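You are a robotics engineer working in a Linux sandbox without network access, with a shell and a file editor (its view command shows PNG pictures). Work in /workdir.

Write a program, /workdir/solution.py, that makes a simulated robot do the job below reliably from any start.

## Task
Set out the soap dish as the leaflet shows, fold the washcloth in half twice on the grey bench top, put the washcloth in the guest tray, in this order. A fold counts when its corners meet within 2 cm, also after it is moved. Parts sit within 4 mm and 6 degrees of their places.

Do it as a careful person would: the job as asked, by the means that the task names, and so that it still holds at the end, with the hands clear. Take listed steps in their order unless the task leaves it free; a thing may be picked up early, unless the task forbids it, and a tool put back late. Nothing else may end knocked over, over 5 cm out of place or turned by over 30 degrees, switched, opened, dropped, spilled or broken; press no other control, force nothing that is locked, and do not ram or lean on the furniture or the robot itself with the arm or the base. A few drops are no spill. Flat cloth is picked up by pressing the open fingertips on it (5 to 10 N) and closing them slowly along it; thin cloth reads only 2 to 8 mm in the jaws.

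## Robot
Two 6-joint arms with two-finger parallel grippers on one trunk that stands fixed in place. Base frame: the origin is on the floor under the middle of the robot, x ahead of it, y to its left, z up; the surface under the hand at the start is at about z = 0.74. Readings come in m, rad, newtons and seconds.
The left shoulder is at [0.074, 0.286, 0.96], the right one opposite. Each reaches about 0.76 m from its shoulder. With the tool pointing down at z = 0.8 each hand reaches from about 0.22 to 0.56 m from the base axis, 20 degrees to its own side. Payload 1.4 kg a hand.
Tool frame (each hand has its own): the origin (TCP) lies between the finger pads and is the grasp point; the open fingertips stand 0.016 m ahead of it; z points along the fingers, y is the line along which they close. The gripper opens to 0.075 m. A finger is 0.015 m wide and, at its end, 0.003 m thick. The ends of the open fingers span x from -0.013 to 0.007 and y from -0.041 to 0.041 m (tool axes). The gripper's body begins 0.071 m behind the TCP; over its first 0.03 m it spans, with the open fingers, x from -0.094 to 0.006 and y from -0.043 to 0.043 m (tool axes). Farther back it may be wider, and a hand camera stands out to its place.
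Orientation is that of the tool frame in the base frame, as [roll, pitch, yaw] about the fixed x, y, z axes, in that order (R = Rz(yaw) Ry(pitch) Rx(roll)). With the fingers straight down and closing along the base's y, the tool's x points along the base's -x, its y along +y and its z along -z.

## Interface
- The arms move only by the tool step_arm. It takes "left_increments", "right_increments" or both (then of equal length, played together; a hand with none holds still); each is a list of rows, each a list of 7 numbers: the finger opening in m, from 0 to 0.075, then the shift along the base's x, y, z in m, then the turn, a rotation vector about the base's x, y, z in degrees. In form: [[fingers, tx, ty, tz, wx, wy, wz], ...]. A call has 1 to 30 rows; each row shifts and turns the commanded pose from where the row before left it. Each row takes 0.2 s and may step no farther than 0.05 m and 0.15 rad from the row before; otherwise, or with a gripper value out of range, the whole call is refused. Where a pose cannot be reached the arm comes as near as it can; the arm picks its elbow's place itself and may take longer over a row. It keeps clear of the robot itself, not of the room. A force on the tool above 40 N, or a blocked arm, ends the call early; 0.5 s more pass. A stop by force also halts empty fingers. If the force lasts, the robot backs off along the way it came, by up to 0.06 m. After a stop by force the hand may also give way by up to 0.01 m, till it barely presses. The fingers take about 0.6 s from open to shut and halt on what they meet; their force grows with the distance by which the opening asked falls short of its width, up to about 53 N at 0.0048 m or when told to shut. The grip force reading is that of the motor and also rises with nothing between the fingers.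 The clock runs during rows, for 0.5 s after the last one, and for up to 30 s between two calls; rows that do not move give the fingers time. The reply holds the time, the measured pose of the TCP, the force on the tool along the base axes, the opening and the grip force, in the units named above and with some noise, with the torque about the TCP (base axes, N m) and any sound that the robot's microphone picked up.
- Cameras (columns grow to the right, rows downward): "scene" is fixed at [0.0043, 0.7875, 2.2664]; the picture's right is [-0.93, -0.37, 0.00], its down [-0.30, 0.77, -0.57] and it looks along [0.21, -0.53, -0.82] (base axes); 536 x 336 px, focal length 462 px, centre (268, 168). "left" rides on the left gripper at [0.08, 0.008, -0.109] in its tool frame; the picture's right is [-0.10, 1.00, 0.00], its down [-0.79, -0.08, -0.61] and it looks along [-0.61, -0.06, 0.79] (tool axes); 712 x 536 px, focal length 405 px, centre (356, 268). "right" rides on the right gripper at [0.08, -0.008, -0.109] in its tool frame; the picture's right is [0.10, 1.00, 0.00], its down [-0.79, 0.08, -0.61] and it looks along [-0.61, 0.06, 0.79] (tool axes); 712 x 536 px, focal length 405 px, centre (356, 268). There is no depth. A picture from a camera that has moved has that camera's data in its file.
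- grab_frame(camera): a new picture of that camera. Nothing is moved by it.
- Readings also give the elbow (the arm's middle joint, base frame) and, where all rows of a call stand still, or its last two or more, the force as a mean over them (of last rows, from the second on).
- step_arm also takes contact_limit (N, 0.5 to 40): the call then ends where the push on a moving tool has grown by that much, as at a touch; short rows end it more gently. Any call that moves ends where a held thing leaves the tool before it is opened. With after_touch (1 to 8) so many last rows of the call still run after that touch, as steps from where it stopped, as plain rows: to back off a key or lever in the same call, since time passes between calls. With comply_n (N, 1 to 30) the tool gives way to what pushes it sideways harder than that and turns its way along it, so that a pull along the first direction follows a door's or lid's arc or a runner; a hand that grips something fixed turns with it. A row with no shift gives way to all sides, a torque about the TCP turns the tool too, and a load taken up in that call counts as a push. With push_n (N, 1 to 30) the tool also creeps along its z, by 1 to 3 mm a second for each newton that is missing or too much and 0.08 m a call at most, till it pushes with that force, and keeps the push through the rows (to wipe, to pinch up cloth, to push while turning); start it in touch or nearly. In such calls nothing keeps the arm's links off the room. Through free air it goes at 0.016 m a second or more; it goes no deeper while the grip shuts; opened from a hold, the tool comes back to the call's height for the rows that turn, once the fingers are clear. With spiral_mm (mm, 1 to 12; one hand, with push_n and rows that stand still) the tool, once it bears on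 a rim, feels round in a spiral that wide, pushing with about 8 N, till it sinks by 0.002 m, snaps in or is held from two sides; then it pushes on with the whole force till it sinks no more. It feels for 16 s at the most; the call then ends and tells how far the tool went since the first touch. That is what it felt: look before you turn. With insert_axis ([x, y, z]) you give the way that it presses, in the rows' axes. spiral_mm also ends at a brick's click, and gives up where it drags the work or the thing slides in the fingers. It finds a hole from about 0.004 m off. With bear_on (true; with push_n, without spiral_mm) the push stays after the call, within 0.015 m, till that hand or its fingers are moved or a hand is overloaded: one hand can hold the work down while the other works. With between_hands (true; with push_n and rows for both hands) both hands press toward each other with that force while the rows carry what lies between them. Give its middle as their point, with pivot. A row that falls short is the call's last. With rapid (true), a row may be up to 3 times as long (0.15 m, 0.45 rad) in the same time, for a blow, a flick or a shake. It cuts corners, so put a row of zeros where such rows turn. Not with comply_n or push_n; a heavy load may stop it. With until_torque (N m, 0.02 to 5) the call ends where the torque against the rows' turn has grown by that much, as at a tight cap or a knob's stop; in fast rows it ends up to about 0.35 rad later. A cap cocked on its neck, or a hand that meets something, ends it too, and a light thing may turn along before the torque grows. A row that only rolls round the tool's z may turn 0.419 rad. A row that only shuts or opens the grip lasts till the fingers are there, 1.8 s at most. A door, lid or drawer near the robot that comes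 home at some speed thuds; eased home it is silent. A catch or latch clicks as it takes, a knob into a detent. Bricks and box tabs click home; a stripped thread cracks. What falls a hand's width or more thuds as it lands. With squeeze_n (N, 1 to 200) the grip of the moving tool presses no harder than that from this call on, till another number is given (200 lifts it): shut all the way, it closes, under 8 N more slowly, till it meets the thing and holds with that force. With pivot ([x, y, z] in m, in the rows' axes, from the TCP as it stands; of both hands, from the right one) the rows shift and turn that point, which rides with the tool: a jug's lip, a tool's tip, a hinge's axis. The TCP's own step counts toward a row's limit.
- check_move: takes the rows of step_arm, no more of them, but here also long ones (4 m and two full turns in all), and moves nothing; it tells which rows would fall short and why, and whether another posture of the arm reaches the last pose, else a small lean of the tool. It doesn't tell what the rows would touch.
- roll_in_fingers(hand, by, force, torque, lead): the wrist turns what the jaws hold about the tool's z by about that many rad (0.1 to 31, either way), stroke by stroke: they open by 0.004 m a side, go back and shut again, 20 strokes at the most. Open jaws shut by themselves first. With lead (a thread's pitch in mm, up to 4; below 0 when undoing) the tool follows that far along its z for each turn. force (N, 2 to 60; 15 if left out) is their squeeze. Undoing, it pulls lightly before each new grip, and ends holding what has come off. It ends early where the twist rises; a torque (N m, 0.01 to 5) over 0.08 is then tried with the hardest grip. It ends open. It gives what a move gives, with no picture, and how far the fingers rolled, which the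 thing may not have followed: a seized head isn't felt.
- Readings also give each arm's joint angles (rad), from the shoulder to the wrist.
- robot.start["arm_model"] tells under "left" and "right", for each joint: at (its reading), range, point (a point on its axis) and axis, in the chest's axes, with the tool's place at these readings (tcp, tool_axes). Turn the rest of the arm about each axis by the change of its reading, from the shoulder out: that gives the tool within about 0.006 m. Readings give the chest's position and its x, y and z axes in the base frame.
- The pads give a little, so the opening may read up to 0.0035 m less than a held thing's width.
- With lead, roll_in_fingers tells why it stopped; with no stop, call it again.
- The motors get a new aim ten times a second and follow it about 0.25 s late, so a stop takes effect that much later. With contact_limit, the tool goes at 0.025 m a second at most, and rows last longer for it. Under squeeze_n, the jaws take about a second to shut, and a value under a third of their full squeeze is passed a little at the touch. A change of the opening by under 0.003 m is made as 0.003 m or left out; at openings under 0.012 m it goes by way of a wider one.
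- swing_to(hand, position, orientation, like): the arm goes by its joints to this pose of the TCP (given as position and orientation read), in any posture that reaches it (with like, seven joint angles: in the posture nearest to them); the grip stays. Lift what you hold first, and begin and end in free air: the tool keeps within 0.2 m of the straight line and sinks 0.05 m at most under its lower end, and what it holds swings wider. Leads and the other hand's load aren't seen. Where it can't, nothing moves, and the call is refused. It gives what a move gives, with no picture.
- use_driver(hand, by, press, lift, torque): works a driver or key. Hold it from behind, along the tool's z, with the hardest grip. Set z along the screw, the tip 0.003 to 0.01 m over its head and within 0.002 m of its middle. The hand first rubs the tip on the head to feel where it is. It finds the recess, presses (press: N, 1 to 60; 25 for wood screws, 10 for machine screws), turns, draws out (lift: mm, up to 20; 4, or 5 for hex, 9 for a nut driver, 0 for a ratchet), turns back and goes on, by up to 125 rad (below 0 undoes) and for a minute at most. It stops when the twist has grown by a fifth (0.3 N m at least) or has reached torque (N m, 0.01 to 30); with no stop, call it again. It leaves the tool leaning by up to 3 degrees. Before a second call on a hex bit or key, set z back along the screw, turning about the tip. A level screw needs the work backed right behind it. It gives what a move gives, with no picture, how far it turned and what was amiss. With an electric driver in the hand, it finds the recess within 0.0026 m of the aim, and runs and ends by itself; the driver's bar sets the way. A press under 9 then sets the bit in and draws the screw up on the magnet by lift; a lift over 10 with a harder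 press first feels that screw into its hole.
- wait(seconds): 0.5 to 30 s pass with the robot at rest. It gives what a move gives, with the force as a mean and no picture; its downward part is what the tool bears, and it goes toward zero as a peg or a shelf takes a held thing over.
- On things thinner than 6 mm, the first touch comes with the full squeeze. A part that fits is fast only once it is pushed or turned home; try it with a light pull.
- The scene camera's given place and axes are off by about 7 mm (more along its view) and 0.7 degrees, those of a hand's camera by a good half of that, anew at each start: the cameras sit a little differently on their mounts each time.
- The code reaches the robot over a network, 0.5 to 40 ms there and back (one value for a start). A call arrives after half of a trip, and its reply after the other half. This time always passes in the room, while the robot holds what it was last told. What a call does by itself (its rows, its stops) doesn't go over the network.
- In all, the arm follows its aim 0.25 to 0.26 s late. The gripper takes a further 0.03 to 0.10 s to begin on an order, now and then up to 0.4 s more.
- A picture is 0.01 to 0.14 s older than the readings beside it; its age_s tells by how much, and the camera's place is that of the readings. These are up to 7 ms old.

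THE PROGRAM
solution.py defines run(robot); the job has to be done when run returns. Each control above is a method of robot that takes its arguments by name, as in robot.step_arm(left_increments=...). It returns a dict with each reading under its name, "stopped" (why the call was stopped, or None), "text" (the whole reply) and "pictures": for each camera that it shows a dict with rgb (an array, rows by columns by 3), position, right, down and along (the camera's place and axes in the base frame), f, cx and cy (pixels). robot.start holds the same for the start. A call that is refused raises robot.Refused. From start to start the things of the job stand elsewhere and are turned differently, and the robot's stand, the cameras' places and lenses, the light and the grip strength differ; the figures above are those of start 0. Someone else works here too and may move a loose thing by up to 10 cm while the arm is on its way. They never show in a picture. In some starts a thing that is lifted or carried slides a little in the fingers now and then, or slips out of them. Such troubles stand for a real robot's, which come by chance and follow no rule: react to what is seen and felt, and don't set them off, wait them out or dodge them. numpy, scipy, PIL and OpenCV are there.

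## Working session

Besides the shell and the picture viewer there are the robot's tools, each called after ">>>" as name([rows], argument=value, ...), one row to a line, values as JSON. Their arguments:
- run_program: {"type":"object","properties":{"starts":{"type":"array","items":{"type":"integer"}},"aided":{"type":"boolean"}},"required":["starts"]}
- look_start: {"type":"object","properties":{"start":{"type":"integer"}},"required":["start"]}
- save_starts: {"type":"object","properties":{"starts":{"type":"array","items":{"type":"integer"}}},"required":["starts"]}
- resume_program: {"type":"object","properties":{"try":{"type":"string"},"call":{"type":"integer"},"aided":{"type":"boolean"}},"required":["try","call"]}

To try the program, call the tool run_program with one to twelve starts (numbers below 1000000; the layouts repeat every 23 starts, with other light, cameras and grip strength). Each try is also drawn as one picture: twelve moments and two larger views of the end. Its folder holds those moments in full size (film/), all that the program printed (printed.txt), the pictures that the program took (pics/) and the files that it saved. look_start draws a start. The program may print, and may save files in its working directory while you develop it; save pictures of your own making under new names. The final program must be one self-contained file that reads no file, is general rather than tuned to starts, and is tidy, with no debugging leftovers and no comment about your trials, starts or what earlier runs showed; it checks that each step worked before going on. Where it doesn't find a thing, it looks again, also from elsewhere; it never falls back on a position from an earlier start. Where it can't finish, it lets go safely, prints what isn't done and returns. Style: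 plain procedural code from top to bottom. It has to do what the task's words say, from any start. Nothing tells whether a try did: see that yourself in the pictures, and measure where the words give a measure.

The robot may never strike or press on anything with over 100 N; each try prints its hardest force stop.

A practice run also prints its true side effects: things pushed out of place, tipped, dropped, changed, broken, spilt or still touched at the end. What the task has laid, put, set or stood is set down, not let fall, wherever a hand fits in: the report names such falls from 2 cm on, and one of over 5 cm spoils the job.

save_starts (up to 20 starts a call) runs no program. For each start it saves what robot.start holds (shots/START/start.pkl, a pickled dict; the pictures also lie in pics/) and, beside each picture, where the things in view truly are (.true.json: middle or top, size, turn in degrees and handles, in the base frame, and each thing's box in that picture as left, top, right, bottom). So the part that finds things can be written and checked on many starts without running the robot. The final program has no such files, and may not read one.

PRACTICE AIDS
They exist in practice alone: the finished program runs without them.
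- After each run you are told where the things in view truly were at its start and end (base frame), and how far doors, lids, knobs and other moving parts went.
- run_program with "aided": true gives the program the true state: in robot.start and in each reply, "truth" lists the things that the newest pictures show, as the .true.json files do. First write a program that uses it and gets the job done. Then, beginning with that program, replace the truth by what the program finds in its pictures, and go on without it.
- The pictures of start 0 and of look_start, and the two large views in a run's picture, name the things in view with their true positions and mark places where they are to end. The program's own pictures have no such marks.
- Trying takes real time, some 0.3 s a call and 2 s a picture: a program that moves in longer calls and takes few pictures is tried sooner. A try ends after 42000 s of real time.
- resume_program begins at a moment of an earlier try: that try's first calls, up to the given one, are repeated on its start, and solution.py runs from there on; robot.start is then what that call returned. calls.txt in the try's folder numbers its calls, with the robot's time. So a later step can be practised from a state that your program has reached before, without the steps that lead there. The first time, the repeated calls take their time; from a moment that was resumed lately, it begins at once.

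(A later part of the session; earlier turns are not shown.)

```bash
cd /workdir; sed -n 1,546p src/40_parts.py
```

```text
# ------------------------------------------------------------------ choosing how to take a part

LEANS = np.arange(-20, 36, 5) * DEG
SIDES = (0, -3, 3, -6, 6)   # sideways tilts that a grip may have, in degrees
GRIP_HEIGHT = {"dish": 0.008, "rest": 0.011, "soap": 0.009}   # of the fingertips above a part's foot
SEAT = {"dish": TRAY_FLOOR, "rest": TRAY_FLOOR + 0.004, "soap": TRAY_FLOOR + 0.026}   # its foot in the tray
RIM = {"dish": DECK, "rest": TRAY_FLOOR + 0.0185, "soap": TRAY_FLOOR + 0.026}          # what it has to clear


def grip_on(name, lean, flip=0.0, side=0.0, height=0.0):
    """The fingertips' pose in a part's own frame."""
    return (max(height, GRIP_HEIGHT[name]) + 0.007 * abs(np.sin(lean))) * UP, tool_axes(flip, lean, side)


def grip_costs(hand, name, poses, sides=(0,), spare=0.0):
    """For each pose of a part and each lean: the cost of the best grip in reach, and its flip and side tilt.
    It costs more where a joint has less room than spare."""
    choices = np.array([(flip, side * DEG) for flip in (0, np.pi) for side in sides])
    grips = [grip_on(name, lean, *choice) for lean in LEANS for choice in choices]
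    tips = [compose(pose, grip) for pose in poses for grip in grips]
    room = np.minimum(joints_for(hand, tips)[1], joints_for(hand, [raised(tip, 0.035) for tip in tips])[1])
    room = room.reshape(len(poses), len(LEANS), len(choices))
    costs = (abs(choices[:, 1]) / (2 * DEG) + ((LEANS[:, None] - 5 * DEG) / (22 * DEG)) ** 2
             + np.where(room > 0.015, 0.1 / (abs(room) + 0.05) + 20 * np.maximum(spare - room, 0), np.inf))
    return costs.min(2), choices[costs.argmin(2)]


def clearance(without):
    """For each cell of the grid, how far it is to the bench's edges and to all things but this one."""
    free = ~BENCH["taken"] & (bench_margin(GRID) > -0.015)
    for name in THINGS.keys() - {without}:
        free &= beside(name) > 0
    return ndimage.distance_transform_edt(free) * CELL


def seat_of(name, tray):
    return compose(tray, flat_pose(0, POCKET_Y, SEAT[name], 0))


def at_seat(name):
    return np.linalg.norm((THINGS[name][0] - seat_of(name, THINGS["tray"])[0])[:2]) < 0.02


def plan_carry(name):
    """The hand and lean for a part, and the free spot to take it to first if it can't go to the tray at once."""
    take = {hand: grip_costs(hand, name, [THINGS[name]], SIDES)[0][0] for hand in HANDS}
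    put = grip_costs("right", name, [seat_of(name, THINGS["tray"])], SIDES + (-9, 9))[0][0]
    put += np.maximum(LEANS - 15 * DEG, 0) / (2.5 * DEG)   # with more lean the camera sees too little of the seat
    plans = [((take["right"] + put).min(), "right", LEANS[(take["right"] + put).argmin()], None)]
    free = clearance(name)[::10, ::10]
    cells = GRID[::10, ::10]
    near = (free > 0.055) & (cells[..., 0] < 0.58) & (cells[..., 1] > THINGS["tray"][0][1])
    near &= np.linalg.norm(cells - ARM["right"]["point"][0][:2], axis=2) < 0.62
    spots = [flat_pose(*cell, BENCH_Z, yaw) for cell in cells[near] for yaw in np.arange(0, np.pi, 15 * DEG)]
    if spots and plans[0][0] > 3.5 and not at_seat(name):
        there = {hand: grip_costs(hand, name, spots, spare=0.1)[0] for hand in HANDS}
        onwards = (there["right"] + put).min(1) + np.repeat(0.1 / np.minimum(free[near], 0.08), 12)
        for hand in HANDS:
            costs = take[hand] + there[hand] + onwards[:, None]
            spot, lean = np.unravel_index(costs.argmin(), costs.shape)
            plans.append((costs.min() + 2, hand, LEANS[lean], spots[spot]))
    cost, *plan = min(plans, key=lambda plan: plan[0])
    dbg("plan", name, [(round(float(p[0]), 1), p[1], round(p[2] / DEG), p[3] and ps(p[3])) for p in plans])
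    return plan if np.isfinite(cost) else None


# ------------------------------------------------------------------ moving a part

def holds(hand, name):
    return abs(ARM[hand]["width"] - SHAPES[name]["size"][1] + 0.001) < 0.006


def take_part(hand, name, lean):
    """Grips a part and lifts it a little. Gives its pose in the hand, or None."""
    pose, again = THINGS[name], at_seat(name)
    flip, side = grip_costs(hand, name, [pose], SIDES + (-9, 9))[1][0, abs(LEANS - lean).argmin()]
    aloft = not again and pose[0][2] > BENCH_Z + 0.006
    height = RIM[name] + 0.003 + BENCH_Z - pose[0][2] if again else 0.012 * aloft
    grip = grip_on(name, lean, flip, side, height)
    park(OTHER[hand])
    ARM[hand]["grip"] = OPEN if again else min(OPEN, SHAPES[name]["size"][1] + 0.02)
    travel(hand, raised(compose(pose, grip), 0.045), 0.85)
    for above in (0.022, 0.0):
        view = still_look(hand)
        found = measure(view, name, pose, 0.02) or (aloft and fit_aslant(view, name, pose[0]))
        seen = found and turned_like(found["pose"], pose)
        if seen and apart(seen, pose) < 0.025:
            pose = seen if seen[1][2, 2] < np.cos(15 * DEG) else levelled(seen, seen[0][2])
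        elif not again:
            return back_off(hand)
        dbg("take", name, ps(pose), "hand", ps(hand_pose(hand)))
        move({hand: raised(compose(pose, grip), above)}, 0.008, 0.0015)
    MARKS.pop(name, None)
    dbg("grip at", (hand_pose(hand)[0] - compose(pose, grip)[0]) * 1000, miss(hand, compose(pose, grip)))
    set_grip(hand, 0.0, 8, squeeze_n=25)
    dbg("width", ARM[hand]["width"])
    if not holds(hand, name):
        return let_go(hand)
    held = compose(inverse(hand_pose(hand)), pose)
    move({hand: raised(hand_pose(hand), 0.03)}, 0.01)
    upright = inverse(grip_on(name, lean, flip))
    return part_in_hand(still_look(hand), name, (held[0] * [1, 0, 1], upright[1])) or let_go(hand)


def part_in_hand(view, name, held, thorough=True):
    """Measures anew how a part lies in the hand; None if it is gone."""
    if not holds(view["camera"], name):
        return None
    part, spread = compose(view["hand"], held), np.r_[0.005, 0.003, 0.003, 1.5 * DEG, 5 * DEG, 2 * DEG]
    slips = ((0, 0), (-0.01, 0), (0.01, 0), (0, -0.2), (0, 0.2))
    for count, share in ((1, 0.6), (5, 0.42))[thorough:]:
        starts = [compose(part, (shift * X, turn(pitch * Y))) for shift, pitch in slips[:count]]
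        found = best_fit(view, name, starts, spread, 0.005, {}, share, 15)
        if found:
            dbg("held", name, compose(inverse(part), found["pose"])[0] * 1000, turn_of(part[1].T @ found["pose"][1]) / DEG)
            return compose(inverse(view["hand"]), found["pose"])
    return held


def let_go(hand):
    set_grip(hand, OPEN, 4)
    back_off(hand)


def hand_for(hand, goal, held):
    """The fingertips' pose that puts the held part at the goal, tipped sideways if it is out of reach otherwise."""
    for side in (0, -2, 2, -4, 4, -6, 6, -9, 9):
        tipped = goal[0] + 0.029 * abs(side) * DEG * UP, goal[1] @ turn(side * DEG * X)
        pose = compose(tipped, inverse(held))
        if in_reach(hand, [pose, raised(pose, 0.02)], 0.005):
            return pose
    return None


def carry(hand, name, held, goal, height):
    """Takes the held part to this height over the goal, turned the way that is in reach. Gives that goal."""
    def ease(end):
        pose = compose(end, inverse(held))
        facing = abs(wrap(yaw_of(pose[1]) + np.pi - bearing(hand, end[0]))) < 2.1
        return joints_for(hand, [pose])[1][0] + (hand_for(hand, end, held) is not None) + facing

    goal = max(goal, compose(goal, flat_pose(0, 0, 0, np.pi)), key=ease)
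    end = raised(hand_for(hand, goal, held) or compose(goal, inverse(held)), height)
    way = np.array([tip_pose(hand, q)[0][:2] for q in np.linspace(ARM[hand]["q"], lifted_joints(hand, end), 12)])
    clear = (np.linalg.norm(GRID[BENCH["taken"]] - way[:, None], axis=2) < 0.06).sum() < 50
    travel(hand, end, 0.797 if clear else 0.83)   # low, in case it slips
    THINGS[name] = compose(hand_pose(hand), held)
    return goal


def set_on_bench(hand, name, held, spot):
    """Sets the held part down at a spot, or beside it if something has come to lie there."""
    for _ in range(4):
        spot = carry(hand, name, held, spot, 0.025)
        held = part_in_hand(still_look(hand), name, held)
        if not held:
            break
        THINGS[name] = spot
        move({hand: raised(compose(spot, inverse(held)), -0.005)}, 0.005, touching=True)
        dbg("set on bench", compose(hand_pose(hand), held)[0][2] - BENCH_Z)
        if compose(hand_pose(hand), held)[0][2] < BENCH_Z + 0.008:
            break
        BENCH["taken"] |= np.linalg.norm(GRID - spot[0][:2], axis=2) < 0.04
        cells = GRID[clearance(name) > 0.055]
        spot = np.r_[min(cells, key=lambda cell: np.linalg.norm(cell - spot[0][:2] + [0.02, 0])), BENCH_Z], spot[1]
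    let_go(hand)
    return bool(held)


def draw_pose(hand, name, outwards, behind):
    """The pose of the shut fingertips behind a part or on it, and their tilt; None if that is out of reach."""
    (position, axes), size = THINGS[name], SHAPES[name]["size"]
    if behind:
        spot = position + (size[1] / 2 + 0.022) * outwards + 0.012 * UP
    else:
        spot = position - 0.2 * size[0] * axes[:, 0] * (axes[:, 0] @ outwards)
        spot[2] += 0.007 if name == "dish" else size[2] + 0.003
    yaw = bearing(hand, spot)
    for tilt in np.arange(*((24, 47) if behind else (15, 66)), 2) * DEG:
        # Far out the hand lies so low that its camera has to be at its side.
        for roll in [wrap(yaw_of(axes) - yaw, np.pi)] if tilt < 48 * DEG else [-np.pi / 2, np.pi / 2]:
            pose = tipped((spot, tool_axes(yaw + roll)), heading(yaw), tilt)
            if in_reach(hand, [pose, raised(pose, 0.02)], 0.06 if tilt < 40 * DEG else 0.0):
                return pose, tilt
    return None


def plan_draw(name):
    """How to slide a part into reach: the hand, its pose, the shift, and whether it hooks behind the part.
    A pressed fingertip draws a part along its length only, since sideways it would tip it over."""
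    (position, axes), free, plans = THINGS[name], clearance(name), []
    lengths = np.array([0.04, 0.06, 0.08, 0.1])
    for angle in np.arange(0, 360, 15):
        outwards, behind = axes @ heading(angle * DEG), name != "dish" and angle % 180 == 90
        if outwards[0] < 0.2 or not (behind or name == "dish" or abs(wrap(angle, 180)) <= 30):
            continue
        ends = [(position - length * outwards, axes) for length in lengths]
        room = np.minimum.accumulate([free[tuple(((end[0][:2] - GRID[0, 0]) // CELL).astype(int))] for end in ends])
        costs = np.min([grip_costs(hand, name, ends)[0].min(1) for hand in HANDS] + [np.full(4, 12.0)], axis=0)
        costs += lengths / 0.04 + np.maximum(0.05 - room, 0) / 0.005 + 2 * abs(np.sin(angle * DEG))
        for hand in HANDS:
            start = draw_pose(hand, name, outwards, behind)
            if start and outwards @ heading(bearing(hand, position)) > 0.3:
                plans.append((costs.min() + (start[1] / (25 * DEG)) ** 2, hand, start[0],
                              -(lengths[costs.argmin()] + 0.01) * outwards, behind))
    dbg("draws", [(round(float(p[0]), 1), p[1], p[3][:2].round(3).tolist(), p[4]) for p in sorted(plans, key=lambda p: p[0])[:3]])
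    return min(plans, key=lambda plan: plan[0])[1:] if plans else None


def draw_nearer(name):
    """Slides a part that is out of reach towards the robot with the shut fingertips."""
    plan, (position, axes) = plan_draw(name), THINGS[name]
    if not plan:
        return
    hand, pose, shift, behind = plan
    park(OTHER[hand])
    ARM[hand]["grip"] = OPEN
    travel(hand, (pose[0] - (0.075 if behind else 0.045) * pose[1][:, 2] + 0.02 * UP, pose[1]), 0.85)
    found = measure(still_look(hand), name, THINGS[name], 0.02)
    if not found:
        return back_off(hand)
    pose = pose[0] + found["pose"][0] - position, pose[1]
    set_grip(hand, 0.0, 4, squeeze_n=25)
    move({hand: raised(pose, 0.022 if behind else 0.008)}, 0.01, 0.003)
    move({hand: pose}, 0.005, touching=True)
    if not behind:
        press([hand], 4)
    dbg("draw", name, hand, shift, ps(hand_pose(hand)), pose[0], pose[1][:, 2])
    end = (pose if behind else hand_pose(hand))[0] + shift
    move({hand: (end, pose[1])}, 0.005, touching=True, push=0 if behind else 4)
    dbg("drawn", ps(hand_pose(hand)))
    if behind:
        move({hand: raised((end - 0.008 * unit(shift), pose[1]), 0.02)}, 0.008)
    move({hand: (hand_pose(hand)[0] - 0.02 * pose[1][:, 2] + 0.04 * UP, pose[1])}, 0.01)
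    set_grip(hand, OPEN, 3)
    MARKS.pop(name, None)
    THINGS[name] = position + shift - 0.01 * unit(shift), axes


# ------------------------------------------------------------------ seating a part

LEVEL = np.eye(3)


def around(name, tray, part=None):
    """The tray and the parts that come before this one, in their places; also this one, if its pose is given."""
    things = {"tray": tray} | {other: seat_of(other, tray) for other in PARTS[:PARTS.index(name)]}
    return things | {name: part} if part else things


def without(things, name):
    return {other: pose for other, pose in things.items() if other != name}


def tray_in_view(view, things, anew):
    """The tray's pose as a close picture shows it; with anew it may have been shifted a little."""
    tray, spread = things["tray"], np.r_[0.003, 0.003, 0.002, 0.5 * DEG, 0.5 * DEG, 0.7 * DEG] * (2 if anew else 0.5)
    starts = [tray]
    if anew:
        starts += [compose(tray, (shift, LEVEL)) for shift in (0.012 * Y, -0.012 * Y, 0.008 * X, -0.008 * X)]
    found = best_fit(view, "tray", starts, spread, 0.007 if anew else 0.0025, without(things, "tray"), 0.5, 40)
    dbg("tray in view", found and (compose(inverse(tray), found["pose"])[0] * 1000, turn_of(tray[1].T @ found["pose"][1]) / DEG))
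    return found and found["pose"]


def tray_by_dish(view, things, anew):
    """The tray's pose as the dish in its pocket shows it."""
    spread = np.r_[0.003, 0.003, 0.002, 0.5 * DEG, 0.5 * DEG, 0.7 * DEG] * (1.5 if anew else 0.5)
    found = best_fit(view, "dish", [things["dish"]], spread, 0.005 if anew else 0.003, without(things, "dish"), 0.55, 22)
    dbg("dish in view", found and (compose(inverse(things["dish"]), found["pose"])[0] * 1000, turn_of(things["dish"][1].T @ found["pose"][1]) / DEG))
    return found and compose(found["pose"], inverse(flat_pose(0, POCKET_Y, SEAT["dish"], 0)))


def look_at_seat(hand, name, job, anew=False):
    """Measures the held part and its seat in one picture and notes them in job; False if one of them is gone."""
    view = still_look(hand)
    job["held"] = part_in_hand(view, name, job["held"], anew)
    if not job["held"]:
        return False
    part, seen = compose(view["hand"], job["held"]), None
    if anew or name == "dish":
        seen = tray_in_view(view, around(name, job["tray"], part), anew)
    if name != "dish":
        seen = tray_by_dish(view, around(name, seen or job["tray"], part), anew) or seen
    job["tray"] = seen or job["tray"]
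    seat = seat_of(name, job["tray"])
    if name == "soap":
        seat = compose(seat, (ASKEW["rest"][:3] * [0.6, 0.6, 0], yaw_matrix(0.6 * ASKEW["rest"][5])))
    job.update(part=part, seat=turned_like(seat, part))
    job["lies"] = compose(inverse(job["seat"]), part)
    dbg("lies", name, job["lies"][0] * 1000, turn_of(job["lies"][1]) / DEG, true_lie(name))
    return bool(seen) or not anew


def hand_over_seat(hand, job, lie):
    """The fingertips' pose that gives the held part this pose in its seat's frame."""
    goal = compose(job["seat"], lie)
    return hand_for(hand, goal, job["held"]) or compose(goal, inverse(job["held"]))


def hover(hand, name, job, lie):
    move({hand: hand_over_seat(hand, job, lie)}, 0.008, 0.0015)
    return look_at_seat(hand, name, job)


def line_up(hand, name, job, lie, within):
    """Nudges the held part, at its present height, till the pictures show it over this place."""
    for _ in range(4):
        shift = job["seat"][1] @ (lie[0] - job["lies"][0]) * [1, 1, 0]
        yaw = wrap(yaw_of(lie[1]) - yaw_of(job["lies"][1]))
        astray = np.linalg.norm([*shift, 0.04 * yaw])
        if astray < within:
            break
        if astray > 0.006:
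            move({hand: (hand_pose(hand)[0] + shift, yaw_matrix(yaw) @ hand_pose(hand)[1])}, 0.008, 0.0015)
        else:
            nudge(hand, job["part"][0], shift, yaw)
        if not look_at_seat(hand, name, job):
            return False
    return True


def sink(hand, name, job, heights):
    """Lowers the held part straight down, by way of these heights over its seat, and looks where it has got to."""
    start, height = hand_pose(hand), job["lies"][0][2]
    for lower in heights:
        settle(hand, raised(start, lower - height), 0.0011)
    return look_at_seat(hand, name, job)


def lower_dish(hand, job):
    """Dips a corner of the dish into the pocket and slides it against both walls. Let go, it then drops in."""
    half = SHAPES["dish"]["size"] / 2

    def dipped(corner, height, gap=0.0045):
        axes, low = turn([-8 * DEG * corner[1], 5 * DEG * corner[0], 0]), corner * half
        return low - axes @ low - gap * corner + height * UP, axes

    def ease(corner):
        poses = [compose(compose(job["seat"], dipped(corner, 0.005, gap)), inverse(job["held"])) for gap in (0.0045, -0.006)]
        return min(*joints_for(hand, poses)[1], 0.1) - max(np.arccos(-poses[0][1][2, 2]) - 25 * DEG, 0) / 4

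    def depth():
        return compose(job["lies"], (corner * half, LEVEL))[0][2]

    corner = max((x * X + y * Y for x in (1, -1) for y in (1, -1)), key=ease)
    over, inside = dipped(corner, 0.012), dipped(corner, 0.0022)
    dbg("corner", corner, ease(corner), over[0] * 1000)
    for _ in range(3):
        if not (hover(hand, "dish", job, over) and line_up(hand, "dish", job, over, 0.0015)
                and sink(hand, "dish", job, [inside[0][2]])):
            return
        if depth() < 0.0048:
            break
    for beyond in (0.003, 0.007, 0.012):
        short = (corner * -job["lies"][0])[:2]
        dbg("low corner", depth() * 1000, short * 1000)
        if short.max() < 0.0002 or depth() > 0.0065:
            break
        way = corner * np.r_[np.maximum(short, 0) + np.where(short > 0.0002, beyond, 0.002), 0]
        nudge(hand, job["part"][0], job["seat"][1] @ way * [1, 1, 0] + (0.0025 - depth()) * UP)
        if not look_at_seat(hand, "dish", job, True):
            break


def lower_rest(hand, job):
    """Lowers the rest till it is well inside the dish, with the fingertips still above the rim."""
    depth, aim = RIM["rest"] - SEAT["rest"], 0.0
    for _ in range(4):
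        over = aim * X + (depth + 0.003) * UP, LEVEL
        if not (hover(hand, "rest", job, over) and line_up(hand, "rest", job, over, 0.001)):
            return
        before = job["held"]
        if not sink(hand, "rest", job, [depth, 0.0065]):
            return
        risen = (before[1].T @ job["held"][1])[2, 0]   # its front end, if the rim has tipped it in the fingers
        if abs(risen) > 0.07:
            aim -= 0.002 * np.sign(risen)
        elif job["lies"][0][2] < depth - 0.004:
            line_up(hand, "rest", job, (0 * X, LEVEL), 0.0013)
            return


def lower_soap(hand, job):
    over = 0.005 * UP, LEVEL
    if hover(hand, "soap", job, over) and line_up(hand, "soap", job, over, 0.0015) and sink(hand, "soap", job, [0.0015]):
        line_up(hand, "soap", job, over, 0.0011)


def set_in_tray(hand, name, held):
    """Takes the held part to its seat, lines it up in pictures that show both, lowers it and lets go."""
    job, depth = {"held": held}, RIM[name] - SEAT[name]
    for last in (False, True):
        job["tray"] = THINGS["tray"]
        carry(hand, name, job["held"], seat_of(name, job["tray"]), depth + 0.035)
        if look_at_seat(hand, name, job, True) or not job["held"] or last:
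            break
        back_off(hand)
        find_tray_with(OTHER[hand])
    if job["held"] and hover(hand, name, job, ((depth + 0.016) * UP, LEVEL)):
        {"dish": lower_dish, "rest": lower_rest, "soap": lower_soap}[name](hand, job)
    let_go(hand)
    if job["held"]:
        THINGS[name] = job["seat"]
        note_tray(job["tray"])
    return bool(job["held"])


def note_tray(pose):
    """The tray slides easily; once it has, it is a new landmark."""
    if apart(pose, THINGS["tray"], 0.1) > 0.005:
        MARKS.pop("tray", None)
        THINGS["tray"] = levelled(pose, BENCH_Z)


def find_tray_with(hand):
    """Looks for the tray near its last place, with the hand that holds nothing."""
    guess = THINGS["tray"]
    for distance in (0.42, 0.36):
        found = measure(go_look(hand, guess[0], distance, lean=-20 * DEG, floor=0.88), "tray", guess, 0.14)
        if found:
            guess = found["pose"]
    note_tray(guess)
    park(hand)


def fits_at_seat(view, name):
    """Fits a part as if it sat in its seat, on the rim, and with each end or side on the rim.
    For each of these: the share of its edges that fit, and its shift and turn from the seat."""
    tray = tray_in_view(view, around(name, THINGS["tray"], seat_of(name, THINGS["tray"])), True)
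    if not tray:
        return None
    note_tray(tray)
    if name != "dish":
        tray = tray_by_dish(view, around(name, tray, seat_of(name, tray)), True) or tray
    seat, rise, size = seat_of(name, tray), RIM[name] - SEAT[name], SHAPES[name]["size"]
    lies = [(0 * UP, LEVEL), (rise * UP, LEVEL)]
    lies += [(0.004 * way + rise / 2 * UP, turn(np.cross(way, UP) * rise / abs(way @ size))) for way in (X, -X, Y, -Y)]
    spread = np.r_[0.003, 0.003, 0.002, 1.5 * DEG, 1.5 * DEG, 3 * DEG]
    fits = [fit(view, name, compose(seat, lie), spread, 0.005, around(name, tray)) for lie in lies]
    if not all(fits):
        return None
    lies = [compose(inverse(seat), found["pose"]) for found in fits]
    return np.array([np.r_[found["share"], lie[0], turn_of(lie[1])] for found, lie in zip(fits, lies)])


def is_seated(name, slack):
    """Looks from two sides whether a part sits in its place, and notes where it is; None if it doesn't show there."""
    tables = []
    for swing, lean in np.array([(15, -20), (-30, 10), (50, -5)]) * DEG:
        view = go_look("right", seat_of(name, THINGS["tray"])[0], 0.2, swing, lean, above=10 * DEG, floor=0.83)
        table = fits_at_seat(view, name) if view else None
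        if table is not None:
            tables.append(table)
        elif not tables:
            find_tray_with("right")
        if len(tables) == 2:
            break
    if not tables:
        return None
    table = np.mean(tables, axis=0)
    best = table[np.argmax(table[:, 0] + 0.03 * (np.arange(len(table)) == 0))]
    dbg("seated", name, len(tables), table[:, 0].round(2), best[1:4] * 1000, best[4:] / DEG, true_lie(name))
    if best[0] < {"dish": 0.5, "rest": 0.3, "soap": 0.42}[name]:
        return None
    ASKEW[name] = best[1:]
    THINGS[name] = compose(seat_of(name, THINGS["tray"]), (best[1:4], turn(best[4:])))
    astray = best[1:3] + {"dish": 0, "rest": 0.5 * ASKEW["dish"][:2], "soap": -0.5 * ASKEW["rest"][:2]}[name]
    within = {"dish": 0.0032, "rest": 0.003, "soap": 0.0024}[name]
    return bool(max(np.linalg.norm(astray) / within, best[3] / 0.0035, np.linalg.norm(best[4:6]) / (3.2 * DEG),
                    abs(best[6]) / (4 * DEG)) < slack)


def fit_aslant(view, name, place):
    """The best fit of a part that lies on something near this place, at any height and slope."""
    slopes = [LEVEL] + [turn(0.25 * axis) for axis in (X, -X, Y, -Y)]
    guesses = [pose for level in (0.008, 0.028) for pose in candidates([view], name, 2, place, 0.12, BENCH_Z + level)]
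    starts = [(position, axes @ slope) for position, axes in guesses for slope in slopes]
    spread = np.r_[0.008, 0.008, 0.006, 6 * DEG, 6 * DEG, 5 * DEG]
    return starts and best_fit(view, name, starts, spread, 0.007, around(name, THINGS["tray"]), least_share(name, starts[0][0]), 30)


def find_aslant(name, place):
    """Looks for a part that has fallen onto the tray or the cloth near this place, till two pictures agree on it."""
    hand, seen = nearest_hand(place), []
    for swing in np.array([-25, 35, -60, 5]) * DEG:
        view = go_look(hand, np.r_[place[:2], BENCH_Z + 0.02], 0.25, swing, above=10 * DEG)
        found = view and fit_aslant(view, name, place)
        if found and any(apart(turned_like(found["pose"], pose), pose, 0.04) < 0.012 for pose in seen):
            THINGS[name] = found["pose"]
            dbg("found aslant", name, ps(found["pose"]), np.arccos(found["pose"][1][2, 2]) / DEG)
            return True
        if found:
            seen.append(found["pose"])
            place = found["pose"][0]
        elif swing > 0 and not seen:
            break
    return False


def find_again(name, aslant=False):
    """Looks for a part that isn't in the hand: near its last place, then all over the bench, the tray and the cloth.
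    With aslant, or near the cloth, it is first taken to lie on something."""
    last, heap = THINGS[name], cloth_outline([look("scene")], work_place(), span=0.36)
    places = [seat_of(name, THINGS["tray"])[0], well_middle()] + ([heap["middle"]] if heap else [])
    aslant = aslant or (heap and np.linalg.norm((last[0] - heap["middle"])[:2]) < 0.16)
    if aslant and find_aslant(name, last[0]):
        return True
    if confirm(name, levelled(last, BENCH_Z)) or (not aslant and find_aslant(name, last[0])) or find(name):
        return True
    return any(find_aslant(name, place) for place in places)


def bring_to_tray(name):
    """Takes a part from where it is to its seat, by way of a nearer spot if need be. Tells whether it may lie there."""
    for attempt in range(12):
        plan = plan_carry(name)
        if plan:
            hand, lean, spot = plan
            held = take_part(hand, name, lean)
            if held and spot and set_on_bench(hand, name, held, spot):
                continue
            if held and not spot and set_in_tray(hand, name, held):
                return True
        else:
            draw_nearer(name)
        if at_seat(name):
            return True
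        if not find_again(name, attempt % 3 == 2):
            break
    return False


def set_out(name):
    """Sets a part in its place, and sets it anew while the pictures show it askew."""
    for slack in (1.0, 1.0, 1.0, 1.1, 1.2, 1.3, 1.5):
        if not bring_to_tray(name):
            break
        seated = is_seated(name, slack)
        if seated:
            return True
        if seated is None and not find_again(name):
            break
    return False
```

```bash
cd /workdir; sed -n '/^def measure/,$p' src/30_survey.py; cd dev; python3 pick.py 3 0.62 042_start96:323,376,380,390,394,414
```

```text
def measure(view, name, guess, radius=0.05):
    """Measures a thing that stands upright within radius of the guess; None if it doesn't show there."""
    if view is None:
        return None
    sure = is_calibrated(view["camera"])
    spread = np.r_[0.01, 0.01, 0.004, DEG, DEG, 5 * DEG] * (1 if sure else [2, 2, 4, 4, 4, 1])
    starts = [guess] + [turned_like(pose, guess) for pose in candidates([view], name, 2, guess[0], radius, guess[0][2])]
    if name == "tray" and name not in THINGS:
        starts += [compose(pose, flat_pose(0, 0, 0, np.pi)) for pose in starts]
    search = 0.02 if name == "tray" and not sure else 0.007
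    others = {other: pose for other, pose in THINGS.items() if other not in (name, "tray")
              and np.linalg.norm(pose[0] - guess[0]) > 0.04}
    return best_fit(view, name, starts, spread, search, others, least_share(name, guess[0]), 150 if name == "tray" else 30)


def sight(hand, name, guess, distance, *angles, **options):
    """Goes to look at a thing on the bench, and notes it if it is there."""
    view = go_look(hand, guess[0] + 0.01 * UP, distance, *angles, **options)
    found = measure(view, name, guess, 0.07)
    if found:
        note_sight(view, name, found)
    return found and view


def overview(hand, shift=0.0):
    """Pictures of this hand's half of the work place."""
    side = 1 if hand == "left" else -1
    views = [go_look(hand, np.array([x, side * y, BENCH_Z]), distance, swing * side + shift, lean, above=14 * DEG, floor=0.89)
             for x, y, distance, swing, lean in ((0.27, 0.15, 0.33, -0.3, -0.4), (0.50, 0.26, 0.43, 0.0, 0.0),
                                                 (0.55, 0.0, 0.45, 0.2, 0.1))]
    return [view for view in views if view]


def confirm(name, guess):
    """Whether the thing stands on the bench top at the guess, in two pictures from different sides."""
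    if name != "tray" and on_wood(guess[0]):
        return False
    hand = "right" if name == "tray" else nearest_hand(guess[0])
    distance, floor = (0.32, 0.85) if name == "tray" else (0.23, 0.82)
    known = THINGS.pop(name, None), MARKS.pop(name, None), len(SIGHTS)
    if known[1] and apart(known[0], guess) < 0.01:
        THINGS[name], MARKS[name] = known[:2]
    if sight(hand, name, guess, distance, -20 * DEG, floor=floor):
        mark = MARKS[name]
        for swing in (40 * DEG, -55 * DEG):
            if sight(hand, name, THINGS[name], distance, swing, floor=floor) and MARKS[name] is mark:
                return True
    del SIGHTS[known[2]:]
    THINGS.pop(name, None)
    MARKS.pop(name, None)
    return False


def find(name, views=()):
    """Looks for a thing on the bench: where it was, in these views, then in new ones from elsewhere."""
    if name in THINGS and confirm(name, levelled(THINGS[name], BENCH_Z)):
        return True
    for shift in (None, 0.0, 0.6, -0.6):
        if shift is not None:
            views = overview("left", shift) + overview("right", shift) + [look("scene")]
        for guess in candidates(views, name, 4) if views else []:
            if confirm(name, guess):
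                return True
    return False


def bench_edge(views, axis, inner, outer, across):
    """The first long straight edge of the grey top on the way from inner to outer along this axis."""
    along = np.arange(inner, outer, np.sign(outer - inner) * CELL)
    grid = np.stack(np.meshgrid(along, np.arange(*across, CELL), indexing="ij"), -1)[..., ::1 - 2 * axis]
    total, weight = 0.0, 15.0
    for view in views:
        light, shown = from_above(view, view["log"], BENCH_Z, grid)
        grey = from_above(view, colourful(view), BENCH_Z, grid)[0] < 0.12
        shown = (shown[4:] > 0) & (shown[:-4] > 0) & grey[:-4]
        step = np.clip((light[4:] - light[:-4]) / 0.2, -1, 1) * shown[..., None]
        total, weight = total + abs(step.sum(1)).max(1), weight + shown.sum(1)
    score = ndimage.gaussian_filter1d(total / weight, 1.5)
    peaks = (score == ndimage.maximum_filter1d(score, 15)) & (score > 0.65 * score.max())
    dbg("edge", axis, along[2:-2][peaks], score[peaks], score[:max(1, peaks.argmax() - 8)].max())
    return along[2 + peaks.argmax()]


def beside(name):
    """For each cell of the grid, about how far it lies outside a thing."""
    position, axes = THINGS[name]
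    return (abs((GRID - position[:2]) @ axes[:2, :2]) - SHAPES[name]["size"][:2] / 2).max(2)


def map_bench(views):
    """Notes the bench top's edges, and the cells on which something coloured other than the known things lies."""
    total, weight = 0.0, 0.01
    for view in views:
        colour, shown = from_above(refresh(view), colourful(view), BENCH_Z + 0.005)
        total, weight = total + shown * (colour > 0.15), weight + shown
    BENCH["taken"] = (total / weight > 0.6) & (np.min([beside(name) for name in THINGS], axis=0) > 0.015)
    BENCH["front"] = bench_edge(views, 0, 0.38, 0.12, (-0.45, 0.2))
    BENCH["left"] = bench_edge(views, 1, 0.15, 0.55, (BENCH["front"] + 0.02, 0.75))


def survey():
    """Calibrates the cameras and arms on the tray and the parts, and finds the bench top's edges."""
    views = {hand: overview(hand) for hand in HANDS}
    park("right")
    scene = look("scene")
    for hand in HANDS:
        calibrate_camera(hand, views[hand])
    if not find("tray", [refresh(view) for view in views["left"] + views["right"]] + [scene]):
        return False
    for hand, stands in (("right", ((0.30, 45, 10, 12), (0.26, 0, 10, -15), (0.28, -50, 0, 0), (0.33, -40, -25, 12))),
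                         ("left", ((0.42, 0, -20, 0), (0.36, 25, -10, 12), (0.34, -35, -10, -12), (0.28, -10, 0, 0)))):
        for distance, *angles in stands:
            view = sight(hand, "tray", THINGS["tray"], distance, *np.array(angles) * DEG, floor=0.88 if hand == "left" else 0.85)
            views[hand] += [view] if view else []
    for hand in HANDS:
        calibrate_camera(hand, views[hand])
    calibrate()
    views = views["left"] + views["right"]
    map_bench(views)
    for name in PARTS:
        if not find(name, [refresh(view) for view in views] + [scene]):
            return False
    for hand in HANDS:
        for name in PARTS:
            if hand != nearest_hand(THINGS[name][0]):
                sight(hand, name, THINGS[name], 0.25, floor=0.85)
    map_bench(views)
    return True
```

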